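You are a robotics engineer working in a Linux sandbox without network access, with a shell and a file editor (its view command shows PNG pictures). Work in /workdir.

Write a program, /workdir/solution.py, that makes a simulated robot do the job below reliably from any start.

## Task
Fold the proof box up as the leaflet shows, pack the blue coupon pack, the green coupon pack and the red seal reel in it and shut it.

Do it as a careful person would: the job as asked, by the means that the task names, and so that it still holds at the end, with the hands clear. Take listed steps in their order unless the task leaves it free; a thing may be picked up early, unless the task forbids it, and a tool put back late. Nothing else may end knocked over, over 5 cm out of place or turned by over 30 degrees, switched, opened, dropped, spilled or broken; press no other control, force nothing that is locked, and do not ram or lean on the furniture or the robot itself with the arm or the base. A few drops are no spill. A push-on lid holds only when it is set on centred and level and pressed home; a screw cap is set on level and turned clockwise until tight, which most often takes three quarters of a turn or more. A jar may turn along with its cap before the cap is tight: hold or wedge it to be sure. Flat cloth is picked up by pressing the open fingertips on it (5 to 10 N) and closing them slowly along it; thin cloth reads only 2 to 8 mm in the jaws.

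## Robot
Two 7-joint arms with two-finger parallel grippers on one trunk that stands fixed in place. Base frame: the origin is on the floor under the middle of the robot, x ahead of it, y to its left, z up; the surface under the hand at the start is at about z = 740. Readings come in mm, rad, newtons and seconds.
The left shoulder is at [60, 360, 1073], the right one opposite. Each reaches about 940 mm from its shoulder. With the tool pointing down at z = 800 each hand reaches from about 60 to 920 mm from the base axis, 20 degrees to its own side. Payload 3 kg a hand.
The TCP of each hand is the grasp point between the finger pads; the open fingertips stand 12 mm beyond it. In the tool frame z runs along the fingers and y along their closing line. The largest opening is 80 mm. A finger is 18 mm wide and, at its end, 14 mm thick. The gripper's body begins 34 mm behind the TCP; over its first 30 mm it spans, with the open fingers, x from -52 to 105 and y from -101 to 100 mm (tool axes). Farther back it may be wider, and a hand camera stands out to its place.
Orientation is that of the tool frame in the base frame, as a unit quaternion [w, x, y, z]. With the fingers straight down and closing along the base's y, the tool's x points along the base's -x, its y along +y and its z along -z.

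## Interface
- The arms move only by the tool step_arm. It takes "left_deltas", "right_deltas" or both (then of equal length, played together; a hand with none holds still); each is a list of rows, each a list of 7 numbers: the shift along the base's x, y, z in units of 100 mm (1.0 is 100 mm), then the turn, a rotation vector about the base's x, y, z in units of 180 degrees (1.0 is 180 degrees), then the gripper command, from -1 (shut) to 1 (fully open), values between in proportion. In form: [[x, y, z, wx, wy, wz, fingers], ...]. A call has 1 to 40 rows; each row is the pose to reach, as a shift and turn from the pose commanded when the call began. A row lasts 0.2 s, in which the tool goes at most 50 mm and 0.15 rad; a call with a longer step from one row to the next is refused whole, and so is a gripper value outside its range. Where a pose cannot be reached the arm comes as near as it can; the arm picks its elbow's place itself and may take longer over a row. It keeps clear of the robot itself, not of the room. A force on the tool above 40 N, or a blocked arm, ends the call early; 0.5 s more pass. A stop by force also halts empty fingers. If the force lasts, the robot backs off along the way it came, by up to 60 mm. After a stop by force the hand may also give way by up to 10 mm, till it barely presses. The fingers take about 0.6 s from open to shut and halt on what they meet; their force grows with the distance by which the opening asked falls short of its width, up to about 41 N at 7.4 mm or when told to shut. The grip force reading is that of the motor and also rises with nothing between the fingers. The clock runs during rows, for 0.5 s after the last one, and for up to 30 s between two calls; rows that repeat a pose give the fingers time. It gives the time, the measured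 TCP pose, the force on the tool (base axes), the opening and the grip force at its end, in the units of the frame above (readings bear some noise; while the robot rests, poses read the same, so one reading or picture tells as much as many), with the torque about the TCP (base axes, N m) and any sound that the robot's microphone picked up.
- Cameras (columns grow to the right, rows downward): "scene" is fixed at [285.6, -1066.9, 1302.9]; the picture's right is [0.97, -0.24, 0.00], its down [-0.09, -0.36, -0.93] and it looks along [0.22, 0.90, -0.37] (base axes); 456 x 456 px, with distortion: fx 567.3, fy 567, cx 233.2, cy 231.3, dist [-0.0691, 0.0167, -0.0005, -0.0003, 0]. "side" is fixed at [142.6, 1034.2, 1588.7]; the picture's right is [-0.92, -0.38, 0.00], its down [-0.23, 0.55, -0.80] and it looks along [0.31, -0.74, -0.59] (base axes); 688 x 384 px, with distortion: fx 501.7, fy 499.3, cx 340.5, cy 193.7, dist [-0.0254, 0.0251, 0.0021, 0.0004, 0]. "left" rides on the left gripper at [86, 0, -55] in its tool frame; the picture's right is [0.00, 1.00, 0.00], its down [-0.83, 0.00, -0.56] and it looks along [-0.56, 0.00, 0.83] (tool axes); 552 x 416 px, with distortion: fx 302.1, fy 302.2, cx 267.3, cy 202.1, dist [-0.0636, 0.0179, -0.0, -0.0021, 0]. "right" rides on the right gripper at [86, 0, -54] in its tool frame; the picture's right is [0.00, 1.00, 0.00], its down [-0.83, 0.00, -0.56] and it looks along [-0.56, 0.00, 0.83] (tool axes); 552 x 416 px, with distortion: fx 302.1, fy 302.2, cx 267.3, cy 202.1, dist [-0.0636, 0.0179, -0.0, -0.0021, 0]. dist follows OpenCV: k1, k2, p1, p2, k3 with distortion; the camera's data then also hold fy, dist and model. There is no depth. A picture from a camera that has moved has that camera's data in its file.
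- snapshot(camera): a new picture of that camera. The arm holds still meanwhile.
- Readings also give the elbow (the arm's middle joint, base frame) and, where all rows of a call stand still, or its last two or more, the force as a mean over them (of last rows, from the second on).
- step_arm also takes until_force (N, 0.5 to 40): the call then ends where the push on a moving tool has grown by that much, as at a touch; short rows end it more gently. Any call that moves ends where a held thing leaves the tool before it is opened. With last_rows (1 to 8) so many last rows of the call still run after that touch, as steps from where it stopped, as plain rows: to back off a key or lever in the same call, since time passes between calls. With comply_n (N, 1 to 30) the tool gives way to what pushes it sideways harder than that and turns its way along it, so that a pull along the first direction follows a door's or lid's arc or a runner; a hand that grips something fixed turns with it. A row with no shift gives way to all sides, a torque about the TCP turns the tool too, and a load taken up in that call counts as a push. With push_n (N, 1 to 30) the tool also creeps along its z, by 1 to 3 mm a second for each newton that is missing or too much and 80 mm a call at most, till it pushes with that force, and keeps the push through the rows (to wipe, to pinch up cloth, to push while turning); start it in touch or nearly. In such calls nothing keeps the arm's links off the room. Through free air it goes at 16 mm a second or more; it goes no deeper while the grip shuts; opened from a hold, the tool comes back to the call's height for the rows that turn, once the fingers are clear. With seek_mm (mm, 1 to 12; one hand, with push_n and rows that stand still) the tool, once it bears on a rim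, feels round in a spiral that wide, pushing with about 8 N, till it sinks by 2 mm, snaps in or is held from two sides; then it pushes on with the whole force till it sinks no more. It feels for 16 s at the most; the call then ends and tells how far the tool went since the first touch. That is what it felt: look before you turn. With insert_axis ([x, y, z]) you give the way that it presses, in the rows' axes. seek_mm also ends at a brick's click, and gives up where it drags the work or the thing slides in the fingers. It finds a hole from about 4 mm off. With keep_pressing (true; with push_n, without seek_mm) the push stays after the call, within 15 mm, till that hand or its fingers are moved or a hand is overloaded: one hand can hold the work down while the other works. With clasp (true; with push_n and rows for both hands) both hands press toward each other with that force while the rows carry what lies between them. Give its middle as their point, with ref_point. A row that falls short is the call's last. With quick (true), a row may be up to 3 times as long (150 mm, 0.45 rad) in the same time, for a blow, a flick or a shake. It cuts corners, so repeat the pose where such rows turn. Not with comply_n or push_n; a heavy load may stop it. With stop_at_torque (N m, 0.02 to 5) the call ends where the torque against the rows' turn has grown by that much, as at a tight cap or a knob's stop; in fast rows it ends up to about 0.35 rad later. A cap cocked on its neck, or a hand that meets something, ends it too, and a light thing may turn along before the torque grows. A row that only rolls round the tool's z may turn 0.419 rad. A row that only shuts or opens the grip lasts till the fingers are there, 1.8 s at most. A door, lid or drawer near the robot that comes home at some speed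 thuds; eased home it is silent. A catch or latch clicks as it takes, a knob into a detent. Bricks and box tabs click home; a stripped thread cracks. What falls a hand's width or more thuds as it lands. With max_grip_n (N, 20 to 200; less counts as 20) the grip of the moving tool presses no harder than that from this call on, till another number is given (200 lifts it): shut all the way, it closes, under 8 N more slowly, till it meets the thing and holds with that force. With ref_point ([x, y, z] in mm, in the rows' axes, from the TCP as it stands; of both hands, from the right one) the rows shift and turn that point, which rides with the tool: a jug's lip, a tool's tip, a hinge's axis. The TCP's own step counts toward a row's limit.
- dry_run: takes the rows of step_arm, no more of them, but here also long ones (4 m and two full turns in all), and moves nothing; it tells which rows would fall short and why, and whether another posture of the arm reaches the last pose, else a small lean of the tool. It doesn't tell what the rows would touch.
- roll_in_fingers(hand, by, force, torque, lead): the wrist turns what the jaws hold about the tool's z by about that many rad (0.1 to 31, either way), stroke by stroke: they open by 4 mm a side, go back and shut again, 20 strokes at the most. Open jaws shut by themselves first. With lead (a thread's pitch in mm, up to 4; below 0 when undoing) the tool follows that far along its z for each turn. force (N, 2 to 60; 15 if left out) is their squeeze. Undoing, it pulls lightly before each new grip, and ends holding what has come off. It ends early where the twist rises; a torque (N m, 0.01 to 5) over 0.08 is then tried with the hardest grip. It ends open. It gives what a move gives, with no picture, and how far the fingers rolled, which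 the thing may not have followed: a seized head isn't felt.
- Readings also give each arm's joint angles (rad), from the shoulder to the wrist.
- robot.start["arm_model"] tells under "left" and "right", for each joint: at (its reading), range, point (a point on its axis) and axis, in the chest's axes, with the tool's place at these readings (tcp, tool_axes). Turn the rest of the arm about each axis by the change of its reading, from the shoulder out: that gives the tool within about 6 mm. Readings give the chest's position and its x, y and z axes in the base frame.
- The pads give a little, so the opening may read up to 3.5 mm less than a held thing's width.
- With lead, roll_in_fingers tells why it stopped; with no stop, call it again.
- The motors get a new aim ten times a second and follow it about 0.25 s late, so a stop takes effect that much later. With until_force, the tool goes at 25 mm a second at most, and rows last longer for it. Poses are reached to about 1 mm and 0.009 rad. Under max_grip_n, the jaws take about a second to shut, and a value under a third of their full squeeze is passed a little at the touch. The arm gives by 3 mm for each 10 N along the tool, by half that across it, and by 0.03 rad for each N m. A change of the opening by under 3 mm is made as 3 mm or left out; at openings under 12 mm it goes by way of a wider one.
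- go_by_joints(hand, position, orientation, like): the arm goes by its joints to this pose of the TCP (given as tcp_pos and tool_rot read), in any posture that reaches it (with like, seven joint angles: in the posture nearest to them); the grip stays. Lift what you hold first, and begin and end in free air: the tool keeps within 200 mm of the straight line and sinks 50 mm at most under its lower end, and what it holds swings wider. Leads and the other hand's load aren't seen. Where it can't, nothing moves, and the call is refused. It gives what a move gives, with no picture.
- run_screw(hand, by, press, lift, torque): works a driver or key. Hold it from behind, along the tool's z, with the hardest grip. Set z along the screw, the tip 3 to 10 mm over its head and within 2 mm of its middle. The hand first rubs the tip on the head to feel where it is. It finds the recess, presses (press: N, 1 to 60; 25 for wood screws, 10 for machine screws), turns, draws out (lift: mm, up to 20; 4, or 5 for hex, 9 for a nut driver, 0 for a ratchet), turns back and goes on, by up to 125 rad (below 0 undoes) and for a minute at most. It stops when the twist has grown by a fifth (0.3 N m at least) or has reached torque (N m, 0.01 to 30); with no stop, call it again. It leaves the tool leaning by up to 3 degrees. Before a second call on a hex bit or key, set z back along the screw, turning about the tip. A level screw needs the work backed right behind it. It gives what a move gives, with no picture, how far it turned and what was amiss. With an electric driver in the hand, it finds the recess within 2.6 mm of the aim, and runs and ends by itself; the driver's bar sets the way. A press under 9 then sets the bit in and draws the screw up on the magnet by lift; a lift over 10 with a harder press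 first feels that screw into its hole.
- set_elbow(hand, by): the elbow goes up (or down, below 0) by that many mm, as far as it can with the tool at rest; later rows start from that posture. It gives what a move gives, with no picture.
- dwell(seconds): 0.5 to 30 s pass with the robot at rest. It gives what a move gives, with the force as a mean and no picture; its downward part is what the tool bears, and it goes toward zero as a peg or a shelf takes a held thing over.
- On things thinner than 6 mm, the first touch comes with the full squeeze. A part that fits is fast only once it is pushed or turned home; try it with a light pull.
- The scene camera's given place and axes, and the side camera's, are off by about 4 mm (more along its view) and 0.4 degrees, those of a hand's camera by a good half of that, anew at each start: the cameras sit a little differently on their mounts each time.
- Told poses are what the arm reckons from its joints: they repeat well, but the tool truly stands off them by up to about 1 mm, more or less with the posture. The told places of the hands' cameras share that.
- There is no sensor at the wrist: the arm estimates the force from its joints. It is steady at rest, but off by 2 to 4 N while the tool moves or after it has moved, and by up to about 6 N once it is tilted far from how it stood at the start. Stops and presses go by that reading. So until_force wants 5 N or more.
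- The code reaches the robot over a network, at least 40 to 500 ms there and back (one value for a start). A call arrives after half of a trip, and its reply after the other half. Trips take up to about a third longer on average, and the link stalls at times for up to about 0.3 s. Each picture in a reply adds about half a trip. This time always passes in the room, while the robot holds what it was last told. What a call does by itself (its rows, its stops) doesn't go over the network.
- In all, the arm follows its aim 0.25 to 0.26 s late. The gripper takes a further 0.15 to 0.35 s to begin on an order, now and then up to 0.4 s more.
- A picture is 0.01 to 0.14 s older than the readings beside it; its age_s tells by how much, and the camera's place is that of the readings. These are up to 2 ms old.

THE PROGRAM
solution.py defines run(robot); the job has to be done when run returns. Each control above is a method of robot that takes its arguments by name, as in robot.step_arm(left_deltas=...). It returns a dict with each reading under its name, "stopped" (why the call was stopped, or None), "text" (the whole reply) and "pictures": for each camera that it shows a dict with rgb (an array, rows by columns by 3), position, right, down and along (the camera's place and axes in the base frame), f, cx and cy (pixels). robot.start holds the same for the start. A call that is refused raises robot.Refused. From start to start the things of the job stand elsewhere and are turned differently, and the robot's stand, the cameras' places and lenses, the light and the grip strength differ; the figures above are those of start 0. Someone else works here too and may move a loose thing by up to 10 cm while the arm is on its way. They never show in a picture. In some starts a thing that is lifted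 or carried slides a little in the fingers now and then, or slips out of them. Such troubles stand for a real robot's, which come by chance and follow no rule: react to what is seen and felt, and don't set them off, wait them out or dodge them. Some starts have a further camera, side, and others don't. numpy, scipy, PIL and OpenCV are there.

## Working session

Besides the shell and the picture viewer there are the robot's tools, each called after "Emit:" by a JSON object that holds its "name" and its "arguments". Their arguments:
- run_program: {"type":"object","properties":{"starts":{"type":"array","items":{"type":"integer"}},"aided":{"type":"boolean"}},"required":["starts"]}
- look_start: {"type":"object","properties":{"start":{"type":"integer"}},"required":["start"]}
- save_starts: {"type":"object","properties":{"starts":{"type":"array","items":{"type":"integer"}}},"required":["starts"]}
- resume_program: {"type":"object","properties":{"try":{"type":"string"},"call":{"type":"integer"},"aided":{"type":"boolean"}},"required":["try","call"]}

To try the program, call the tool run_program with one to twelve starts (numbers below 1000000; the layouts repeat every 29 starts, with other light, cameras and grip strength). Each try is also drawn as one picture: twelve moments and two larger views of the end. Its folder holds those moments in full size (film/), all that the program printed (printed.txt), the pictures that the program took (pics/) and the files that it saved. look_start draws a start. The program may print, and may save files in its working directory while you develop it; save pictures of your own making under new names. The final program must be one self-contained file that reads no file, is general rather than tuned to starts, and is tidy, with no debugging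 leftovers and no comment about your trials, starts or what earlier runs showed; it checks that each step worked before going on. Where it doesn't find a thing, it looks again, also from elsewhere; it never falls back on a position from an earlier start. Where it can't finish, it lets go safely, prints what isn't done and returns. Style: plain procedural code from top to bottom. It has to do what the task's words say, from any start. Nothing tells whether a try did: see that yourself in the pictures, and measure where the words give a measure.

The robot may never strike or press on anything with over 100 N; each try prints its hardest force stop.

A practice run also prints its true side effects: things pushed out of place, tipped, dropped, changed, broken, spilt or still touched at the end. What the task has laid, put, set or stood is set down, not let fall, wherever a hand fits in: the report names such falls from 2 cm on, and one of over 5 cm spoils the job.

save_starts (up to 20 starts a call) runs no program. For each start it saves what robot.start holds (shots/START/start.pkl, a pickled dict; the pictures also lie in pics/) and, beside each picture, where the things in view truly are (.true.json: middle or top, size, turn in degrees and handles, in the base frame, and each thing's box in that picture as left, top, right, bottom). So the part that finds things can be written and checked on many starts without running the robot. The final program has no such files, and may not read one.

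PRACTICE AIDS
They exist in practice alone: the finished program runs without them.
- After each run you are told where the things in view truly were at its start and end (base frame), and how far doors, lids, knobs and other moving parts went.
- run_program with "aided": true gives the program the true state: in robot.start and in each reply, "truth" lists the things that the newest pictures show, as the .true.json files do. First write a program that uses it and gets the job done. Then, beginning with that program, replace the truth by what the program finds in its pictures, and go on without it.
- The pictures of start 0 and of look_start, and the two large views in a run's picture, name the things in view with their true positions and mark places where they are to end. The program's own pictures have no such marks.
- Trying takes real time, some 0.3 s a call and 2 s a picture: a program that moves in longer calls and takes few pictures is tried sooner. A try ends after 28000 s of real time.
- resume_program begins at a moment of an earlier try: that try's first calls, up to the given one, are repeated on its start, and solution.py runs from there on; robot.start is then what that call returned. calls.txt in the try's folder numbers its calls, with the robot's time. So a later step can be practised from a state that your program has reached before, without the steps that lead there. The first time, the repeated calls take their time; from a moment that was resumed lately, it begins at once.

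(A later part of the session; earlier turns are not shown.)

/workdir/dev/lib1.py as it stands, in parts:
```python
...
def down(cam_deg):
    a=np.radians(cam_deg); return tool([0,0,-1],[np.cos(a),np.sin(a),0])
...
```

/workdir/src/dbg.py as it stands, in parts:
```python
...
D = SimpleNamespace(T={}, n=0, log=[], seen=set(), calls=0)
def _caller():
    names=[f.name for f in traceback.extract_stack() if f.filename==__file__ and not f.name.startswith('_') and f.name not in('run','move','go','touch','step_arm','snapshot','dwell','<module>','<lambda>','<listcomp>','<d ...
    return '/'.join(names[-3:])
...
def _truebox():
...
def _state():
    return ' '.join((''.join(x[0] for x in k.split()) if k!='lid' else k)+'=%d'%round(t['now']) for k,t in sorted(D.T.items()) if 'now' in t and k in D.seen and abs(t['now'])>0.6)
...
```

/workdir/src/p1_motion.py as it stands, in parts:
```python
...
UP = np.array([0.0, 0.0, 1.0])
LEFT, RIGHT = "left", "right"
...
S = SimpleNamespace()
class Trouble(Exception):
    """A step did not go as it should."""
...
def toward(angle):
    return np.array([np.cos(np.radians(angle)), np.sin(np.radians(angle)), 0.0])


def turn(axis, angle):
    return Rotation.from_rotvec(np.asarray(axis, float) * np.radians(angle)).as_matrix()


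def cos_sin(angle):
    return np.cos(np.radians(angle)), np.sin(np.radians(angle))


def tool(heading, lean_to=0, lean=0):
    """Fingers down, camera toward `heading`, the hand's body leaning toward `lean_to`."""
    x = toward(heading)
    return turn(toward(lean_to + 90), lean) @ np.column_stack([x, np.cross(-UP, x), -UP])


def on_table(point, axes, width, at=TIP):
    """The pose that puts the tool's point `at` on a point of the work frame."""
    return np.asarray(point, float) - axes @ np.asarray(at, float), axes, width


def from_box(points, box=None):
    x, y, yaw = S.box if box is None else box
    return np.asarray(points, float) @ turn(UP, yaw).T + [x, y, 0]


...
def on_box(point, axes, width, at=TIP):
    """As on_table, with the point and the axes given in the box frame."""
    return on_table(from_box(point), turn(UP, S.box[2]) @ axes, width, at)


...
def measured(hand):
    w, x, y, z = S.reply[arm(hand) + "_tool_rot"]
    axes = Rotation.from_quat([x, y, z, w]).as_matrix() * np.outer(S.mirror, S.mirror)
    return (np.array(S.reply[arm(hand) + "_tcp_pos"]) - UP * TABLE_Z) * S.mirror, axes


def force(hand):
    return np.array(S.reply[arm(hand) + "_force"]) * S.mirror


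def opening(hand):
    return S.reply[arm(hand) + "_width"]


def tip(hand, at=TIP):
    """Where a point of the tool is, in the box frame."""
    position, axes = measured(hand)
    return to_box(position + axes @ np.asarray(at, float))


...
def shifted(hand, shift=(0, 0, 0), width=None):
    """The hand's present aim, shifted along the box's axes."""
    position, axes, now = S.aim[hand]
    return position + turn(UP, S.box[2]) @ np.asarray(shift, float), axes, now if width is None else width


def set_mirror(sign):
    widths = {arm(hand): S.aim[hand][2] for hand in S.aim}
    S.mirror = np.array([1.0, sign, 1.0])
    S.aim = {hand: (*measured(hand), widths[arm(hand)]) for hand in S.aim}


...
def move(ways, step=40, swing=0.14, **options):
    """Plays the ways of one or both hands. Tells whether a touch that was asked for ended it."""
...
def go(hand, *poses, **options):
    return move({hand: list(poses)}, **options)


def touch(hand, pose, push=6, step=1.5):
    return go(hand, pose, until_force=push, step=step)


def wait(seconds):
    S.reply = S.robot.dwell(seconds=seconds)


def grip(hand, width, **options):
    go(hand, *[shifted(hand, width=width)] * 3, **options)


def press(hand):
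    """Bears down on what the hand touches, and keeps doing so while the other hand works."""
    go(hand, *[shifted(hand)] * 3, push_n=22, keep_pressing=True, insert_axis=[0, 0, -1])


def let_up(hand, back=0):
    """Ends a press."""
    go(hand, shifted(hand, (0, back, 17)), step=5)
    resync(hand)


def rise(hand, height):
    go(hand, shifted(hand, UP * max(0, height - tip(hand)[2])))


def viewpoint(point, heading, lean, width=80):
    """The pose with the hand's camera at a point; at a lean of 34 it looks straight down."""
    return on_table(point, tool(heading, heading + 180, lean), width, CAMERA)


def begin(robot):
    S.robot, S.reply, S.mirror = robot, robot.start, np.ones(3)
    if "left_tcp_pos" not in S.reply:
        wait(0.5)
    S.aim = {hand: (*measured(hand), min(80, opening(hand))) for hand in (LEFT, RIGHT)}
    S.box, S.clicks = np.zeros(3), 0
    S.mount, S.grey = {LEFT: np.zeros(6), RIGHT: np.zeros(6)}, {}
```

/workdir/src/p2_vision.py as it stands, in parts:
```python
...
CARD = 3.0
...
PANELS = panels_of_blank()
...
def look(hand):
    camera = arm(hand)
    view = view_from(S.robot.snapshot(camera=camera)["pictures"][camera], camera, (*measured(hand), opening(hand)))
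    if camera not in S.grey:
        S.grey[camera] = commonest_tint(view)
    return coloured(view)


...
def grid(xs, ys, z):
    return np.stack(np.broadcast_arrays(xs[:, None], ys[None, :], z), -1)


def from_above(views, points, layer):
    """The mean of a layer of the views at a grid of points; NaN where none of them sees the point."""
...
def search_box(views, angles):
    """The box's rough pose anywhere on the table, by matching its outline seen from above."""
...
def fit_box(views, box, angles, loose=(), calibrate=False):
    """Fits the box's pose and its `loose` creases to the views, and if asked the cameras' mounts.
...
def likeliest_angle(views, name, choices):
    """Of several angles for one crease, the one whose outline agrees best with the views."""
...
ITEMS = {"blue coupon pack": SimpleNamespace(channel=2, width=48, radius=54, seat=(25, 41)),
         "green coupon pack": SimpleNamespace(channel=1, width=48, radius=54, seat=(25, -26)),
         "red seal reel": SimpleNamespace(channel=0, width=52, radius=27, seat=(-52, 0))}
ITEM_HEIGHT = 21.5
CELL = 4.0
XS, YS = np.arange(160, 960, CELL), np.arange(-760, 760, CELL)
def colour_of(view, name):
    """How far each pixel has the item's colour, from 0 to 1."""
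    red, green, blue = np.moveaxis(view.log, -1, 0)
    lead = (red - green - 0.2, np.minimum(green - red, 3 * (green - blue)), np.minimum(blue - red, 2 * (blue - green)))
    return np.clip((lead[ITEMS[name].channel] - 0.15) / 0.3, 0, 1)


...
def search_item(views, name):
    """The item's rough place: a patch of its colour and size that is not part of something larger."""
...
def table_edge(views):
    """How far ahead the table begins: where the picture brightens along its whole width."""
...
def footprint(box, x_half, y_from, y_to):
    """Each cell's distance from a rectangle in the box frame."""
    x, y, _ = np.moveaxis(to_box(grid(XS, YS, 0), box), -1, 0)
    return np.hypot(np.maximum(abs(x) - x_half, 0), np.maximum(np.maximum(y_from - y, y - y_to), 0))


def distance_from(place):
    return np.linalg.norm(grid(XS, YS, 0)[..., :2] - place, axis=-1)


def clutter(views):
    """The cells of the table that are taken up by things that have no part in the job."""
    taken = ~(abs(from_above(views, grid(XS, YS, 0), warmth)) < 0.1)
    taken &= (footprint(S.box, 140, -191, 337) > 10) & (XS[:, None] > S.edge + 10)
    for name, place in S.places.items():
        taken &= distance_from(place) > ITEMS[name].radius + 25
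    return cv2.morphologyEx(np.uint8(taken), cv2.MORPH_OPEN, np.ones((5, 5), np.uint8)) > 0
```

View /workdir/dev/a.png

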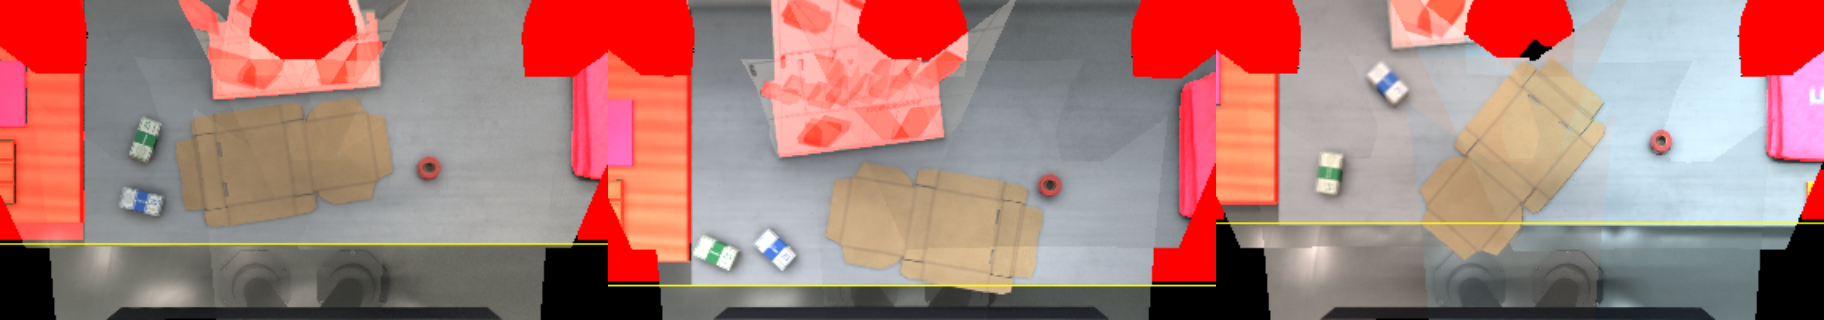

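```bash
cd /workdir; cat > src/p3_steps.py <<'E'


# ---------------------------------------------------------------- looking

def look_with_both(left_pose, right_pose):
    move({LEFT: [left_pose] * 2, RIGHT: [right_pose] * 2})
    return [look(LEFT), look(RIGHT)]


def survey():
    """Pictures of the whole table from high up."""
    views = []
    for x, y, height, lean in ((400, 360, 430, 5), (440, 150, 430, 5), (400, 230, 450, 28)):
        views += look_with_both(viewpoint((x, y, height), 180, lean), viewpoint((x, -y, height), 180, lean))
    return views


def find_box_anew():
    views = survey()
    box = search_box(views, S.angles)
    if box is None:
        raise Trouble("the box was not found")
    S.box = fit_box(views, box, S.angles)[0]
    return views


def lift_hands():
    """Takes both hands straight up, clear of the box."""
    ways = {hand: [shifted(hand, UP * max(0, 130 - tip(hand)[2]))] for hand in (LEFT, RIGHT)}
    if min(tip(hand)[2] for hand in ways) < 125:
        move(ways)


def overlook():
    lift_hands()
    x, y, _ = from_box((0, 85, 0))
    return look_with_both(viewpoint((x - 55, y + 130, 310), 180, 15), viewpoint((x - 55, y - 130, 310), 180, 15))


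def locate(*changed):
    """Looks at the box and updates its pose and its creases, of which those named may have changed a lot."""
    for again in (False, True):
        if again:
            find_box_anew()
        views = overlook()
        for name in changed:
            S.angles[name] = likeliest_angle(views, name, range(0, 106, 7))
        loose = [name for name in PANELS if (S.angles[name] or name in changed) and name not in S.fixed]
        box, angles, share = fit_box(views, S.box, S.angles, loose)
        if share > 0.7:
            S.box, S.angles = box, angles
            return views
    raise Trouble("the box does not look as it should")


def calibrate_cameras():
    """Finds how the cameras sit on the hands, from views of the flat blank from several sides."""
    views = overlook()
    for left, right in (((0, 330, 250), (0, -170, 250)), ((0, 270, 190), (0, -110, 190))):
        lean = 10 if left[2] > 200 else 30
        views += look_with_both(viewpoint(from_box(left), 90, lean), viewpoint(from_box(right), 270, lean))
    box, _, share = fit_box(views, S.box, S.angles, calibrate=True)
    if share < 0.85:
        raise Trouble("the views of the blank do not agree")
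    S.box = box


def find_item_anew(name):
    lift_hands()
    place = search_item(survey(), name)
    if place is None:
        raise Trouble(f"the {name} was not found")
    S.places[name] = place


def sight_item(view, name):
    """The item's middle and the direction of its length, from a view from straight above; or None."""
    span = np.arange(-130, 130, 1.0)
    points = grid(span + S.places[name][0], span + S.places[name][1], ITEM_HEIGHT)
    colour = np.nan_to_num(from_above([view], points, lambda v: colour_of(v, name)))
    patch = cv2.morphologyEx(np.uint8(colour > 0.5), cv2.MORPH_CLOSE, np.ones((5, 5), np.uint8))
    patch = cv2.morphologyEx(patch, cv2.MORPH_OPEN, np.ones((7, 7), np.uint8))
    contours = cv2.findContours(patch, cv2.RETR_EXTERNAL, cv2.CHAIN_APPROX_NONE)[0]
    contours = [contour for contour in contours if 700 < cv2.contourArea(cv2.convexHull(contour)) < 4000]
    if not contours:
        return None
    (j, i), (along, across), angle = cv2.minAreaRect(max(contours, key=cv2.contourArea))
    return points[0, 0, :2] + (i, j), 90 - angle - (90 if along > across else 0)


# ---------------------------------------------------------------- handling the items

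def hand_for(name):
    return LEFT if S.places[name][1] > 0 else RIGHT


def stand_by(hand):
    """Takes a hand out of the other one's way."""
    side = 1 if hand == LEFT else -1
    go(hand, on_table((430, side * 420, 250), tool(180), 80))


def sight_closely(hand, name):
    """Looks at the item from above until the camera is right over it."""
    for _ in range(4):
        go(hand, *[viewpoint((*S.places[name], 210), 180, 34)] * 2)
        found = sight_item(look(hand), name)
        if found is None:
            find_item_anew(name)
            continue
        off = np.linalg.norm(found[0] - S.places[name])
        S.places[name] = found[0]
        if off < 10:
            return found[1]
    raise Trouble(f"the {name} was not seen properly")


def pick(name):
    """Grips the item and gives the hand that holds it."""
    hand, item = hand_for(name), ITEMS[name]
    lift_hands()
    stand_by(RIGHT if hand == LEFT else LEFT)
    length_along = sight_closely(hand, name)
    least = 65 if hand == LEFT else 115
    axes = tool(180 if "reel" in name else (length_along - least) % 180 + least)

    def over(height, width):
        return on_table((*S.places[name], height), axes, width)

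    go(hand, over(90, 70), over(45, 70), over(45, 70))
    look(hand)
    go(hand, over(6, 70), step=12)
    go(hand, *[over(6, 0)] * 4, max_grip_n=25)
    if abs(opening(hand) - item.width + 1) > 4:
        raise Trouble(f"the {name} is not in the fingers")
    return hand


def set_down(hand, name, place, axes, floor, carry):
    """Carries the held item with its underside `carry` above the table and sets it down."""
    go(hand, shifted(hand, UP * carry), step=25)
    go(hand, *[on_table((*place, carry + 6), axes, 0)] * 2, step=30)
    S.places[name] = np.array(place)
    if opening(hand) < ITEMS[name].width - 6:
        raise Trouble(f"the {name} slipped out")
    go(hand, on_table((*place, floor + 20), axes, 0), step=15)
    touch(hand, on_table((*place, floor + 4), axes, 0), step=2)
    grip(hand, ITEMS[name].width + 7, max_grip_n=200)
    go(hand, shifted(hand, UP * 110), step=25)


def pack(name):
    locate()
    hand = pick(name)
    seat = from_box((*ITEMS[name].seat, 0))[:2]
    set_down(hand, name, seat, tool(180 + S.box[2]), CARD, 62)


# ---------------------------------------------------------------- laying the blank out

WORK_Y = -114


def work_pose():
    """Where the blank is to lie: square to the robot, with room for the hands on both long sides."""
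    beyond = S.clutter[:, (YS > WORK_Y - 130) & (YS < WORK_Y + 340)].any(1) & (XS > S.edge + 150)
    farthest = XS[beyond].min(initial=900) - 200
    return np.array([max(min(max(500, S.edge + 155), farthest, 570), S.edge + 110), WORK_Y, 0])


def room_around_work():
    """Each cell's distance from all that the blank and the hands will pass over."""
    way = [footprint(S.box + (S.goal - S.box) * t, 145, -195, 340) for t in np.linspace(0, 1, 9)]
    return np.min(way + [footprint(S.goal, 165, -235, 365)], axis=0)


def in_the_way(name):
    return room_around_work().flat[distance_from(S.places[name]).argmin()] < ITEMS[name].radius


def park(name):
    """Sets an item aside at the nearest free place."""
    radius, place = ITEMS[name].radius, S.places[name]
    free = cv2.distanceTransform(np.uint8(~S.clutter), cv2.DIST_L2, 5) * CELL > radius + 25
    free &= (room_around_work() > radius + 20) & (YS * place[1] > 0) & (abs(YS) < 560)
    free &= ((XS > max(S.edge + radius + 15, 300)) & (XS < 760))[:, None]
    for other in ITEMS.keys() - {name}:
        free &= distance_from(S.places[other]) > ITEMS[other].radius + 62
    if not free.any():
        raise Trouble(f"there is no free place for the {name}")
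    i, j = np.unravel_index(np.where(free, distance_from(place), np.inf).argmin(), free.shape)
    hand = pick(name)
    set_down(hand, name, (XS[i], YS[j]), S.aim[hand][1], 0, 28)


def lies_well():
    return np.all(abs(S.box - S.goal) < (7, 20, 3))


def slide_box():
    """Slides the box to its place with a fingertip of each hand pressed lightly on it."""
    spots = np.array([(x, y, CARD) for y in range(-150, 281, 20) for x in (0, -50, 50)], float)
    if S.angles["near side"] or S.angles["far side"]:
        spots = spots[(spots[:, 0] == 0) & (spots[:, 1] > -15)]
    x, y, _ = from_box(spots).T
    spots = spots[(x > max(S.edge + 30, 300)) & (np.hypot(x - 60, abs(y) - 360) < 740)]
    pairs = [(abs(b[1] - a[1] - 360) + abs(a[1] + b[1] - 140) / 4 + abs(a[0]) + abs(b[0]), tuple(a), tuple(b))
             for a in spots for b in spots if from_box(b)[1] - from_box(a)[1] > 130 and b[1] - a[1] > 255]
    if not pairs:
        raise Trouble("the box is out of reach")
    spots = dict(zip((RIGHT, LEFT), min(pairs)[1:]))

    def over(hand, box, height):
        return on_table(from_box((*spots[hand][:2], height), box), tool(180), 0)

    move({hand: [over(hand, S.box, 130), over(hand, S.box, 16)] for hand in spots})
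    move({hand: [over(hand, S.box, 7)] for hand in spots}, step=4)
    heights = {}
    for hand in spots:
        if not touch(hand, over(hand, S.box, -3)):
            raise Trouble("the box was not felt")
        heights[hand] = tip(hand)[2] - 2.5
    move({hand: [over(hand, S.box, heights[hand])] * 2 for hand in spots}, step=1.5)
    way = [S.box + (S.goal - S.box) * t for t in np.linspace(0, 1, 7)[1:]]
    move({hand: [over(hand, box, heights[hand]) for box in way] for hand in spots}, step=5)
    S.box = S.goal.copy()
    move({hand: [shifted(hand, UP * 12)] for hand in spots}, step=6)
    locate()


# ---------------------------------------------------------------- folding

def hold(hand, x, y, heading, lean_to, lean, width=80, top=CARD):
    """Pins the box to the table with the fingertips."""
    axes = tool(heading, lean_to, lean)
    at = (9 * np.round(toward(heading) @ toward(lean_to)), 0, 12)
    go(hand, on_box((x, y, top + 77), axes, width, at), on_box((x, y, top + 11), axes, width, at))
    go(hand, on_box((x, y, top + 4), axes, width, at), step=4)
    if not touch(hand, on_box((x, y, top - 6), axes, width, at)):
        raise Trouble("the box was not felt")
    press(hand)


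def pry(hand, holder, hinge, out, length, heading, push=10, width=46, gap=7):
    """Gets a finger under the edge of a panel that lies flat on the table.

    One finger pushes against the edge and lifts it by friction; the hand then rolls and turns so
    that the other finger takes over lower down. Gives a function for that finger's poses:
    out from the hinge, up, how far the hand has come square again (0 to 1), and its lean.
    """
    normal, along = toward(out), toward(out + 90)
    upright = tool(heading, out, 0.5)
    half, lift, spring = width / 2 + 14, 7.5, push / 1.8
    first = (-9 * np.sign(toward(heading) @ normal), half * np.sign(upright[:, 1] @ along), 12)
    second = (first[0], -first[1], 12)
    skew, drop = np.degrees(2.5 / half), lift - 1.2

    def pose(finger, radius, height, yaw, roll, lean=0):
        axes = turn(along, lean) @ turn(normal, np.degrees(roll / (2 * half))) @ turn(UP, yaw) @ upright
        point = (*hinge, 0) + normal * radius + UP * height + along * (half if finger is first else -half)
        return on_box(point, axes, width, finger)

    def lifting(radius, height, roll=-1):
        return pose(first, radius, height, skew, roll)

    go(hand, lifting(length + gap, 80), lifting(length + gap, 12))
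    go(hand, lifting(length + gap, 4), step=4)
    if not touch(hand, lifting(length + gap, -5)):
        raise Trouble("the table was not felt")
    floor = tip(hand, first)[2] + 0.4
    go(hand, lifting(length + gap - 1, floor))
    idle = force(hand)
    press(holder)
    radius = length - 3
    for tries_left in (3, 2, 1, 0):
        go(hand, lifting(radius, floor), step=2)
        missing = push - (force(hand) - idle) @ turn(UP, S.box[2]) @ normal
        if missing < 1.5 or not tries_left:
            break
        radius -= min(3.5, missing / 1.8)
    slack = radius + spring - length
    for height in (2, 4.5, lift):
        radius = slack + np.sqrt((length - spring) ** 2 - (0.85 * height) ** 2)
        go(hand, lifting(radius, floor + height, height - 1.2), step=2)
    go(hand, pose(first, radius, floor + lift, skew / 2, drop), pose(first, radius, floor + lift, 0, drop))
    go(hand, pose(second, radius, floor + 1.2, -skew / 2, drop), pose(second, radius, floor + 1.2, -skew, drop))

    def under(outward, height, square, lean):
        rest = 1 - square
        return pose(second, outward + (slack - spring) * rest, floor + height, -skew * rest, drop * rest, lean)

    return under


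def raising(under, length, angle):
    """The pose of a finger that bears a pried panel at this angle."""
    cos, sin = cos_sin(angle)
    square = np.clip((angle - 25) / 45, 0, 1)
    return under(length * cos + 1.5 * sin, length * sin - 5.3 - 4.2 * square, square, 5 * square)


def fold(hand, holder, hinge, out, length, heading, most, lean=28, seconds=6):
    """Folds a flat panel up and on to the angle `most`, from which it springs back to stand."""
    under = pry(hand, holder, hinge, out, length, heading)
    for angle in np.degrees(6.5 / length) + np.array([4, 9, 15, 22]):
        go(hand, raising(under, length, angle), step=3)
    way = [raising(under, length, angle) for angle in (40, 48, 56, 64, 72, 81, 90)]
    for angle in np.linspace(100, most, 9):
        cos, sin = cos_sin(angle)
        leaning = 5 + (lean - 5) * min(1, (angle - 90) / 45)
        way.append(under((length - 9) * cos + 1.5 * sin, 1 + (length - 9) * sin - 1.5 * cos, 1, leaning))
    go(hand, *way, step=8)
    wait(seconds)
    go(hand, *way[-2:5:-1], under(length * 0.6, length * 0.8, 1, 5), under(length * 0.6 + 10, 80, 1, 0), step=12)
    let_up(holder)


def fold_lengthwise(name, x, y, length, most, seconds):
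    """Folds a side or a wing; the hands stand one behind the other and lean apart."""
    sign = 1 if name.startswith("far") else -1
    far = LEFT if from_box((0, y, 0))[1] > 0 else RIGHT
    near = RIGHT if far == LEFT else LEFT
    hand, holder = (far, near) if sign > 0 else (near, far)
    out = 90 - 90 * sign
    aside = {LEFT: 130, RIGHT: -130}
    ready = {hand: (sign * (x + length + 16), tool(180)), holder: (-sign * 50, tool(180, out + 180, 20))}
    move({h: [on_box((at, y + aside[h], 130), axes, 60), on_box((at, y, 85), axes, 60)] for h, (at, axes) in ready.items()})
    hold(holder, -sign * 40, y, 180, out + 180, 20)
    fold(hand, holder, (sign * x, y), out, length, 180, most, seconds=seconds)
    part_hands()
    locate(name)


def part_hands():
    """From one behind the other to side by side."""
    lift_hands()
    move({LEFT: [shifted(LEFT, (0, 130, 0))], RIGHT: [shifted(RIGHT, (0, -130, 0))]})


def fold_side(name):
    fold_lengthwise(name, 91.5, 0, 48, 154, 10)


def fold_wing(name):
    fold_lengthwise(name, 87, 228, 40, 158, 6)


def turn_ear_in(sign_x, sign_y):
    """Pushes an ear in with the shut fingers, then squeezes it against its side so that it stays."""
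    most = 152 if sign_y > 0 else 143

    def pose(inward, onward, width, height=32):
        return on_box((sign_x * (91.5 - inward), sign_y * (83 + onward), height), tool(270), width)

    def face(angle, radius):
        cos, sin = cos_sin(angle)
        return radius * sin - 1.5 * cos, radius * cos + 1.5 * sin + 9

    go(RIGHT, pose(-38, 42, 0, 90), pose(-38, 42, 0, 54))
    go(RIGHT, pose(-38, 42, 0), step=12)
    way = [pose(-27, 42, 0)] + [pose(face(angle, 34)[0] - 14, face(angle, 34)[1], 0) for angle in range(0, 91, 15)]
    way += [pose(15, 10.5, 70)] + [pose(10, 10.5, 70)] * 4
    for angle, radius, gap in ((100, 43, 25), (110, 41, 18), (120, 39, 12), (128, 38, 8), (136, 38, 5),
                               (143, 38, 3), (min(149, most), 38, 2), (most, 38, 1.5)):
        inward, onward = face(angle, radius)
        middle, width = (inward - gap) / 2, inward + gap
        way.append(pose(middle, onward, width))
    go(RIGHT, *way, way[-1], way[-1])
    wait(3)
    go(RIGHT, *[pose(middle, onward, width + 12)] * 2,
       *[pose(middle + 20 * t, onward, width + 12 + (68 - width) * t) for t in (0.25, 0.5, 0.75, 1, 1, 1)])
    go(RIGHT, shifted(RIGHT, UP * 58))


EARS = {"near back ear": (-1, 1), "far back ear": (1, 1), "far front ear": (1, -1), "near front ear": (-1, -1)}


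def ears_out():
    return [name for name in EARS if S.angles[name] < 50]


def fold_ears():
    move({LEFT: [on_box((0, 285, 130), tool(90, 90, 20), 80)], RIGHT: [on_box((-60, -30, 130), tool(270), 0)]})
    hold(LEFT, 0, 280, 90, 90, 20)
    ears = ears_out()
    for name in ears:
        turn_ear_in(*EARS[name])
        S.angles[name] = 90
    let_up(LEFT)
    views = locate()
    for name in ears:
        S.angles[name] = likeliest_angle(views, name, (0, 15, 90))
    S.fixed.update(EARS)


def raise_front():
    """Lifts the front wall and what hangs on it off the table."""
    move({LEFT: [on_box((0, 100, 130), tool(180), 0)], RIGHT: [on_box((0, -210, 130), tool(270), 80)]})
    hold(LEFT, 0, 30, 180, 90, 8, width=0)
    under = pry(RIGHT, LEFT, (0, -86.5), 270, 103.8, 270, push=8, width=80)
    for angle in (5.5, 8, 12, 17):
        go(RIGHT, raising(under, 103.8, angle), step=3)
    go(RIGHT, *[raising(under, 103.8 - angle / 15, angle) for angle in range(24, 61, 6)], step=8)
    go(RIGHT, shifted(RIGHT, (0, -64, 5)), step=10)
    let_up(LEFT)
    locate("front wall")


def roll_front():
    """Stands the front wall up, turns its top over the ears and latches the inner wall's tabs."""
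    move({LEFT: [on_box((0, 215, 130), tool(90, 90, 20), 80)], RIGHT: [on_box((0, -220, 130), tool(180), 0)]})
    hold(LEFT, 0, 200, 90, 90, 20)

    def pose(y, height, width, lean=0):
        return on_box((0, y, height), tool(180, 270, lean), width, (0, width / 2, 12))

    def face(angle, radius):
        cos, sin = cos_sin(angle)
        cos_half, sin_half = cos_sin(angle / 2)
        return -86.5 + 6.8 * sin_half + radius * sin - 1.5 * cos, 49.5 + 6.8 * cos_half + radius * cos + 1.5 * sin

    go(RIGHT, pose(-220, 110, 0, 15), pose(-220, 25, 0, 15))
    go(RIGHT, pose(-215, 10, 0, 15), step=8)
    way = []
    for angle in range(10, 91, 8):
        cos, sin = cos_sin(angle)
        way.append(pose(-100.5 - 100 * cos - 1.5 * sin, max(10, 100 * sin - 13), 0, 15 * min(1, (90 - angle) / 30)))
    go(RIGHT, *way)
    way = [face(angle, 32 + angle / 8) for angle in range(10, 91, 10)]
    go(RIGHT, *[pose(y - 14, height, 0) for y, height in way])
    go(RIGHT, *[pose(*face(90, 31), width) for width in (15, 30, 45, 56, 56, 56, 56)])
    way = []
    for angle, gap, radius in ((100, 16, 32), (110, 12, 33), (120, 8, 34), (130, 5, 35),
                               (140, 3, 37), (148, 2, 39), (154, 2, 41), (158, 2, 42)):
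        y, height = face(angle, radius)
        way.append(pose(y, height, y + 88 + gap))
    for _ in range(8):
        if not go(RIGHT, *way, until_force=16, step=4):
            break
        passed = sum(position[2] > measured(RIGHT)[0][2] for position, _, _ in way)
        way = way[max(0, passed - 1):]
        go(RIGHT, shifted(RIGHT, UP * 3))
    y, width = tip(RIGHT)[1], S.aim[RIGHT][2]
    S.clicks = 0
    go(RIGHT, *[on_box((0, y + (-83 - y) * t, 10), tool(180), width * (1 - t) + 6 * t) for t in (0.25, 0.5, 0.75, 1)],
       *[on_box((0, -83, 10), tool(180), 0)] * 2)
    grip(RIGHT, 30)
    rise(RIGHT, 75)
    grip(RIGHT, 0)
    for x in (0, -45, 45):
        if S.clicks < 2:
            go(RIGHT, on_box((x, -82, 65), tool(180), 0))
            touch(RIGHT, on_box((x, -82, 42), tool(180), 0), push=28)
            go(RIGHT, shifted(RIGHT, UP * 15))
    S.latched = S.clicks >= 2
    let_up(LEFT)
    S.angles.update({"front wall": 90, "wall top": 90, "inner wall": 90})
    S.fixed.update(("wall top", "inner wall"))
    locate("front wall")
    if S.latched:
        S.angles["front wall"] = 90
        S.fixed.add("front wall")


def hold_tray():
    move({LEFT: [on_box((0, 340, 130), tool(90), 46)], RIGHT: [on_box((0, -85, 130), tool(270, 270, 40), 80)]})
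    hold(RIGHT, 0, -85, 270, 270, 40, top=51)


def bearing(under, length, angle, overlap):
    """The pose of the finger that bears the lid at this angle, `overlap` in from the lid's end."""
    wall_cos, wall_sin = cos_sin(np.interp(angle, [0, 30, 90, 130, 180], [0, 15, 62, 88, 90]))
    cos, sin = cos_sin(angle)
    lean = np.interp(angle, [2, 17, 30, 90, 130, 150, 180], [0, 20, 45, 45, 30, 15, 8])
    overlap = min(overlap, np.interp(angle, [2, 12, 30, 31], [5.5, 6, 18, 200]))
    back_cos, back_sin = cos_sin(max(angle, 90 - lean))
    return under(48 * wall_cos + length * cos + 1.5 * sin - overlap * back_cos,
                 1 + 48 * wall_sin + length * sin - 1.5 * cos - overlap * back_sin,
                 np.clip((angle - 10) / 20, 0, 1), lean)


def start_lid(length, gap):
    """Pries the lid up, and gives the poses of the finger that bears it."""
    under = pry(LEFT, RIGHT, (0, 86.5), 90, 48 + length, 90, push=7, gap=gap)
    for angle in (4, 7, 11):
        go(LEFT, bearing(under, length, angle, 18), step=5)
    go(LEFT, *[bearing(under, length, angle, 18) for angle in (17, 23, 30)], step=12)
    return lambda angle, overlap=18: bearing(under, length, angle, overlap)


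def fold_back_wall():
    """Stands the back wall up, then lays the lid back so that its wings and flap can be folded on the table."""
    hold_tray()
    bear = start_lid(202, 7)
    way = [bear(angle, 22) for angle in range(40, 121, 10)]
    go(LEFT, *way, step=25)
    look(RIGHT)
    go(LEFT, *way[::-1], on_box((0, 360, 130), tool(90, 90, 30), 46), step=30)
    go(LEFT, on_box((0, 360, 275), tool(90), 80), on_box((0, 110, 275), tool(90), 80))
    way = [cos_sin(angle) * np.array(190 + angle / 3) + (86.5, 3) for angle in range(85, 9, -15)]
    go(LEFT, *[on_box((0, y, height), tool(90), 80) for y, height in way], on_box((0, 275, 12), tool(90), 80), step=25)
    touch(LEFT, on_box((0, 275, -3), tool(90), 80), push=10)
    wait(4)
    rise(LEFT, 60)
    let_up(RIGHT, -6)
    S.angles.update({"back wall": 2, "lid": 4})
    S.wall_folded = True
    locate()


def fold_flap():
    """The flap is left a little open, so that it springs against the front wall and keeps the lid shut."""
    move({LEFT: [on_box((0, 360, 130), tool(90), 46)], RIGHT: [on_box((0, 170, 130), tool(270, 270, 15), 80)]})
    hold(RIGHT, 0, 200, 270, 270, 15)
    fold(LEFT, RIGHT, (0, 297.7), 90, 38.8, 90, 120, lean=22)
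    locate("flap")


def shut():
    hold_tray()
    bear = start_lid(164, 28)

    def swing(*angles, **options):
        go(LEFT, *[bear(angle, np.interp(angle, [60, 135], [18, 105])) for angle in angles], **options)

    def before_flap(y, height):
        return on_box((0, y, height), tool(270, 270, 40), 80, (-9, 0, 12))

    swing(*range(40, 131, 10), step=25)
    let_up(RIGHT, -6)
    go(RIGHT, before_flap(-125, 72))
    swing(140, 150, 158, 164, step=6)
    look(RIGHT)
    go(RIGHT, before_flap(-100, 68), before_flap(-74, 68), step=4)
    look(RIGHT)
    swing(173, step=2)
    go(RIGHT, before_flap(-125, 72))
    look(RIGHT)
    swing(180, step=2, until_force=20)
    touch(LEFT, shifted(LEFT, -UP * 12), push=20)
    wait(10)
    let_up(LEFT)
    S.angles.update({"back wall": 90, "lid": 90, "flap": 90, "near wing": 90, "far wing": 90})
    S.fixed.update(("flap", "near wing", "far wing"))
    locate()
E
cat > src/t2.py <<'E'
_locate=locate
def locate(*c):
    try: v=_locate(*c)
    finally:
        t=_truebox(); ab=lambda k:(''.join(x[0] for x in k.split()) if k not in('lid','flap') else k)
        print(f'#{D.calls} {_caller()}:',S.box,'err',(S.box-t) if t is not None else None,'|',' '.join('%s=%d'%(ab(k),round(a)) for k,a in S.angles.items() if a and k not in S.fixed),'| TRUE',_state())
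    return v
def setup(robot):
    begin(robot); S.angles={n:0. for n in PANELS}; S.fixed=set(); S.latched=False
def run(robot):
    setup(robot)
    views=find_box_anew()
    if abs(S.box[2])>90:
        set_mirror(-1); views=find_box_anew()
    S.box=fit_box(views,S.box,S.angles,calibrate=True)[0]
    S.places={n:search_item(views,n) for n in ITEMS}; S.edge=table_edge(views); S.clutter=clutter(views); S.goal=work_pose()
    print(S.box,S.goal,S.edge,S.places)
    try:
        for n in ITEMS:
            if in_the_way(n): park(n); print('parked',n,S.places[n],D.T.get(n,{}).get('centre'))
        locate()
        for k in range(4):
            if not lies_well(): slide_box()
        calibrate_cameras(); print(S.mount); locate()
        fold_side('near side'); fold_side('far side'); fold_ears(); print(ears_out())
        raise_front(); roll_front(); print('latched',S.latched)
        fold_back_wall(); fold_wing('near wing'); fold_wing('far wing'); fold_flap()
        for n in ITEMS: pack(n)
        locate(); shut()
    except Trouble as e:
        print('TROUBLE',D.calls,e); traceback.print_exc(limit=-4,file=sys.stdout); robot.snapshot(camera='scene')
E
cat > build.sh <<'E'
#!/bin/sh
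cd /workdir; cat src/p1_motion.py src/p2_vision.py src/p3_steps.py src/dbg.py src/$1.py > solution.py; python3 -m py_compile solution.py
E
chmod +x build.sh; ./build.sh t2
```

```text
(no output)
```

Emit:
{"name": "run_program", "arguments": {"starts": [22], "aided": true}}

```text
start 22: the program ran to its end; ended at 31 s after 31 calls; force stops 0; side effects: none; picture: runs/055_start22/film.png
truly, at the start (base frame, mm): proof box middle [510.0, -61.0, 741.0], turned 1.0 degrees; blue coupon pack middle [430.0, 335.0, 750.0], turned 130.0 degrees; proof box inside top [510.0, -59.0, 743.0], turned 1.0 degrees; green coupon pack middle [722.0, 280.0, 750.0], turned 160.0 degrees; red seal reel middle [462.0, -420.0, 751.0], turned 150.0 degrees; leaflet middle [796.0, -174.0, 873.0], turned -97.0 degrees; proof box right front ear middle [627.0, -172.0, 741.0], turned to -0.0 degrees (shut 90.0, open 0.0); proof box inner wall middle [512.0, -226.0, 741.0], turned to 0.0 degrees (shut 90.0, open 0.0); proof box wall top middle [512.0, -199.0, 741.0], turned to -0.0 degrees (shut 90.0, open 0.0); proof box front wall middle [511.0, -172.0, 741.0], turned to -0.0 degrees (shut 90.0, open 0.0); proof box lid flap middle [506.0, 256.0, 741.0], turned to 0.0 degrees (shut 90.0, open 0.0); proof box lid middle [507.0, 155.0, 741.0], turned to 0.0 degrees (shut 90.0, open 0.0); proof box right side middle [626.0, -60.0, 741.0], turned to 0.0 degrees (shut 90.0, open 0.0); proof box left lid wing middle [402.0, 157.0, 741.0], turned to 0.0 degrees (shut 90.0, open 0.0); proof box left front ear middle [396.0, -175.0, 741.0], turned to -0.0 degrees (shut 90.0, open 0.0); proof box right lid wing middle [613.0, 160.0, 741.0], turned to 0.0 degrees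 (shut 90.0, open 0.0)
truly, at the end (base frame, mm): proof box middle [503.0, -107.0, 742.0], turned 1.0 degrees; blue coupon pack middle [430.0, 335.0, 750.0], turned 130.0 degrees; proof box inside top [503.0, -106.0, 743.0], turned 1.0 degrees; green coupon pack middle [722.0, 280.0, 750.0], turned 160.0 degrees; red seal reel middle [462.0, -420.0, 751.0], turned 150.0 degrees; proof box lid middle [500.0, 109.0, 741.0], turned to 0.0 degrees (shut 90.0, open 0.0); proof box front wall middle [504.0, -218.0, 742.0], turned to -0.0 degrees (shut 90.0, open 0.0); proof box wall top middle [505.0, -246.0, 742.0], turned to 0.2 degrees (shut 90.0, open 0.0); proof box lid flap middle [498.0, 210.0, 742.0], turned to 0.1 degrees (shut 90.0, open 0.0); proof box inner wall middle [505.0, -273.0, 742.0], turned to 0.0 degrees (shut 90.0, open 0.0); proof box right lid wing middle [605.0, 113.0, 742.0], turned to 0.1 degrees (shut 90.0, open 0.0); proof box left lid wing middle [394.0, 110.0, 742.0], turned to 0.1 degrees (shut 90.0, open 0.0); proof box right front ear middle [620.0, -218.0, 742.0], turned to 0.0 degrees (shut 90.0, open 0.0); proof box left front ear middle [389.0, -222.0, 742.0], turned to 0.1 degrees (shut 90.0, open 0.0); proof box back wall middle [501.0, 3.0, 742.0], turned to -0.0 degrees (shut 90.0, open 0.0); proof box right side middle [618.0, -106.0, 742.0], turned to 0.0 degrees (shut 90.0, open 0.0)
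truly, parts that move: proof box right front ear turns from 90 (shut) to 0 (open) degrees: -0 at the start, -0 to -0 on the way, 0 at the end; proof box inner wall turns from 90 (shut) to 0 (open) degrees: 0 at the start, 0 to 0 on the way, 0 at the end; proof box wall top turns from 90 (shut) to 0 (open) degrees: -0 at the start, -0 to 0.2 on the way, 0.2 at the end; proof box front wall turns from 90 (shut) to 0 (open) degrees: -0 at the start, -0 to -0 on the way, -0 at the end; proof box lid flap turns from 90 (shut) to 0 (open) degrees: 0 at the start, 0 to 0.1 on the way, 0.1 at the end; proof box lid turns from 90 (shut) to 0 (open) degrees: 0 at the start, 0 to 0 on the way, 0 at the end; proof box right side turns from 90 (shut) to 0 (open) degrees: 0 at the start, 0 to 0 on the way, 0 at the end; proof box left lid wing turns from 90 (shut) to 0 (open) degrees: 0 at the start, 0 to 0.1 on the way, 0.1 at the end
[512.8 -61.1   0.8] [ 500 -114    0] 300.0 {'blue coupon pack': array([431.5, 332.9]), 'green coupon pack': array([720.8, 274.6]), 'red seal reel': array([ 464.9, -418.1])}
#12 locate: [512.7 -61.    0.7] err [ 2.5 -0.3  0. ] |  | TRUE 
#23 slide_box/locate: [ 505.6 -107.6    0.8] err [ 2.8 -0.1  0.1] |  | TRUE 
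  #30 [31] calibrate_cameras/look_with_both/call stopped in row 4 (left hand): the arm was blocked (arm near the other arm); the commanded pose is no left hand out of reach, approached as far as the arm can: row 3 (row 3: the arm would meet the other arm; short by 11.0 mm and 0.035 rad) right hand out of reach, approached as far as the arm can: row 3 (row 3: the arm would meet the other arm; short by 11.0 mm and 0.035 rad) ('l', [501.0, 130.0, 871.0], [2.4, -0.2, -3.2]) ('r', [508.0, -186.0, 871.0], [1.2, 0.5, -1.6])
TROUBLE 30 stopped in row 4 (left hand): the arm was blocked (arm near the other arm); the commanded pose is now the measured one
Traceback (most recent call last):
  File "solution.py", line 1151, in run
    calibrate_cameras(); print(S.mount); locate()
    ~~~~~~~~~~~~~~~~~^^
  File "solution.py", line 595, in calibrate_cameras
    views += look_with_both(viewpoint(from_box(left), 90, lean), viewpoint(from_box(right), 270, lean))
             ~~~~~~~~~~~~~~^^^^^^^^^^^^^^^^^^^^^^^^^^^^^^^^^^^^^^^^^^^^^^^^^^^^^^^^^^^^^^^^^^^^^^^^^^^^
  File "solution.py", line 540, in look_with_both
    move({LEFT: [left_pose] * 2, RIGHT: [right_pose] * 2})
    ~~~~^^^^^^^^^^^^^^^^^^^^^^^^^^^^^^^^^^^^^^^^^^^^^^^^^^
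  File "solution.py", line 155, in move
    raise Trouble(stopped or "a pose is out of reach")
<run_path>.Trouble: stopped in row 4 (left hand): the arm was blocked (arm near the other arm); the commanded pose is now the measured one
```

```bash
cd /workdir; python3 - <<'E'
p='src/p3_steps.py'; s=open(p).read()
s=s.replace('''    for left, right in (((0, 330, 250), (0, -170, 250)), ((0, 270, 190), (0, -110, 190))):
        lean = 10 if left[2] > 200 else 30
        views += look_with_both(viewpoint(from_box(left), 90, lean), viewpoint(from_box(right), 270, lean))
''','''    for height in (270, 150):
        views += look_with_both(viewpoint(from_box((0, 350, height)), 90, 0), viewpoint(from_box((0, -200, height)), 270, 0))
''')
open(p,'w').write(s)
E
sed -i "s/'attempt')\]/'attempt','call','look','look_with_both','overlook')]/" src/dbg.py
sed -i "s/traceback.print_exc(limit=-4,file=sys.stdout)/print([(f.name,f.lineno) for f in traceback.extract_tb(e.__traceback__)])/" src/t2.py; ./build.sh t2
```

```text
(no output)
```

Emit:
{"name": "run_program", "arguments": {"starts": [22], "aided": true}}

```text
start 22: the program ran to its end; ended at 321 s after 203 calls; force stops 1, the hardest at 40 N; side effects: proof box flap is still touched; picture: runs/056_start22/film.png
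truly, at the start (base frame, mm): proof box middle [510.0, -61.0, 741.0], turned 1.0 degrees; blue coupon pack middle [430.0, 335.0, 750.0], turned 130.0 degrees; proof box inside top [510.0, -59.0, 743.0], turned 1.0 degrees; green coupon pack middle [722.0, 280.0, 750.0], turned 160.0 degrees; red seal reel middle [462.0, -420.0, 751.0], turned 150.0 degrees; leaflet middle [796.0, -174.0, 873.0], turned -97.0 degrees; proof box right front ear middle [627.0, -172.0, 741.0], turned to -0.0 degrees (shut 90.0, open 0.0); proof box inner wall middle [512.0, -226.0, 741.0], turned to 0.0 degrees (shut 90.0, open 0.0); proof box wall top middle [512.0, -199.0, 741.0], turned to -0.0 degrees (shut 90.0, open 0.0); proof box front wall middle [511.0, -172.0, 741.0], turned to -0.0 degrees (shut 90.0, open 0.0); proof box lid flap middle [506.0, 256.0, 741.0], turned to 0.0 degrees (shut 90.0, open 0.0); proof box lid middle [507.0, 155.0, 741.0], turned to 0.0 degrees (shut 90.0, open 0.0); proof box right side middle [626.0, -60.0, 741.0], turned to 0.0 degrees (shut 90.0, open 0.0); proof box left lid wing middle [402.0, 157.0, 741.0], turned to 0.0 degrees (shut 90.0, open 0.0); proof box left front ear middle [396.0, -175.0, 741.0], turned to -0.0 degrees (shut 90.0, open 0.0); proof box right lid wing middle [613.0, 160.0, 741.0], turned to 0.0 degrees (shut 90.0, open 0.0)
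truly, at the end (base frame, mm): proof box middle [507.0, -117.0, 752.0], turned 0.0 degrees; blue coupon pack middle [430.0, 335.0, 750.0], turned 130.0 degrees; proof box inside top [507.0, -116.0, 753.0], turned 0.0 degrees; green coupon pack middle [722.0, 280.0, 750.0], turned 160.0 degrees; red seal reel middle [462.0, -420.0, 751.0], turned 150.0 degrees; proof box wall top middle [507.0, -206.0, 790.0], turned to 89.0 degrees (shut 90.0, open 0.0); proof box lid flap middle [506.0, 187.0, 834.0], turned to 1.9 degrees (shut 90.0, open 0.0); proof box inner wall middle [507.0, -199.0, 767.0], turned to 90.2 degrees (shut 90.0, open 0.0); proof box front wall middle [507.0, -207.0, 765.0], turned to 89.4 degrees (shut 90.0, open 0.0); proof box right front ear middle [570.0, -203.0, 766.0], turned to 89.6 degrees (shut 90.0, open 0.0); proof box left front ear middle [444.0, -203.0, 766.0], turned to 89.6 degrees (shut 90.0, open 0.0); proof box right side middle [599.0, -120.0, 776.0], turned to 89.2 degrees (shut 90.0, open 0.0); proof box left side middle [415.0, -120.0, 776.0], turned to 89.2 degrees (shut 90.0, open 0.0); proof box lid middle [506.0, 92.0, 798.0], turned to 10.9 degrees (shut 90.0, open 0.0); proof box right lid wing middle [612.0, 96.0, 799.0], turned to 0.2 degrees (shut 90.0, open 0.0); proof box left lid wing middle [401.0, 95.0, 799.0], turned to 0.2 degrees (shut 90.0, open 0.0)
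truly, parts that move: proof box right front ear turns from 90 (shut) to 0 (open) degrees: -0 at the start, -24 to 144.7 on the way, 89.6 at the end; proof box inner wall turns from 90 (shut) to 0 (open) degrees: 0 at the start, 0 to 108.3 on the way, 90.2 at the end; proof box wall top turns from 90 (shut) to 0 (open) degrees: -0 at the start, -0 to 97.3 on the way, 89 at the end; proof box front wall turns from 90 (shut) to 0 (open) degrees: -0 at the start, -0 to 91.5 on the way, 89.4 at the end; proof box lid flap turns from 90 (shut) to 0 (open) degrees: 0 at the start, 0 to 1.9 on the way, 1.9 at the end; proof box lid turns from 90 (shut) to 0 (open) degrees: 0 at the start, -0.1 to 11 on the way, 10.9 at the end; proof box right side turns from 90 (shut) to 0 (open) degrees: 0 at the start, 0 to 144.7 on the way, 89.2 at the end; proof box left lid wing turns from 90 (shut) to 0 (open) degrees: 0 at the start, 0 to 0.2 on the way, 0.2 at the end
[512.8 -61.1   0.8] [ 500 -114    0] 300.0 {'blue coupon pack': array([431.5, 333. ]), 'green coupon pack': array([720.8, 274.6]), 'red seal reel': array([ 464.8, -418.1])}
#12 locate: [512.7 -61.    0.7] err [ 2.6 -0.3  0. ] |  | TRUE 
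#23 slide_box/locate: [ 504.8 -107.7    0.7] err [2.6 0.  0. ] |  | TRUE 
{'left': array([ 0.9,  1.2,  6. , -0.1,  0.1, -0.1]), 'right': array([ 0.2, -1.8,  2.8,  0.1, -0.1, -0.1])}
#36 locate: [ 503.3 -107.5    0.8] err [1.1 0.2 0.1] |  | TRUE 
#67 fold_side/fold_lengthwise/locate: [ 504.6 -106.5    0.6] err [1.3 0.4 0.1] | ns=87 | TRUE lbe=-12 lfe=-12 ls=86
#97 fold_side/fold_lengthwise/locate: [ 504.3 -106.8    0.5] err [0.9 0.8 0.1] | ns=87 fs=87 | TRUE lfe=-12 ls=86 rbe=-10 rfe=-10 rs=86
#131 fold_ears/locate: [ 504.9 -107.     0.5] err [1.4 0.5 0.1] | ns=88 nfe=88 nbe=89 fs=87 ffe=78 fbe=92 | TRUE lbe=87 lfe=82 ls=86 rbe=87 rfe=84 rs=86
[]
#159 raise_front/locate: [ 505.7 -107.     0.2] err [1.  0.7 0.1] | fw=20 ns=87 fs=87 | TRUE fw=16 lfe=82 ls=86 rbe=87 rfe=84 rs=86 wt=4
  #176 [287] roll_front  heard: click, click ('r', [506.0, -189.0, 803.0], [-8.1, 1.4, 23.6])
#182 roll_front/locate: [ 505.9 -106.8    0.3] err [1.1 0.8 0.2] | fw=86 ns=90 fs=90 | TRUE fw=89 iw=91 lfe=90 ls=89 rbe=87 rfe=90 rs=89 wt=88
latched True
  #202 [321] fold_back_wall/start_lid stopped in row 7 (right hand): the force on the tool passed its limit at 40 N (the readings are from ('l', [506.0, 216.0, 834.0], [0.8, -0.8, -1.0])
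TROUBLE 202 stopped in row 7 (right hand): the force on the tool passed its limit at 40 N (the readings are from after the stop); the commanded pose is now the measured one
[('run', 1153), ('fold_back_wall', 1027), ('start_lid', 1020), ('go', 160), ('move', 155)]
```

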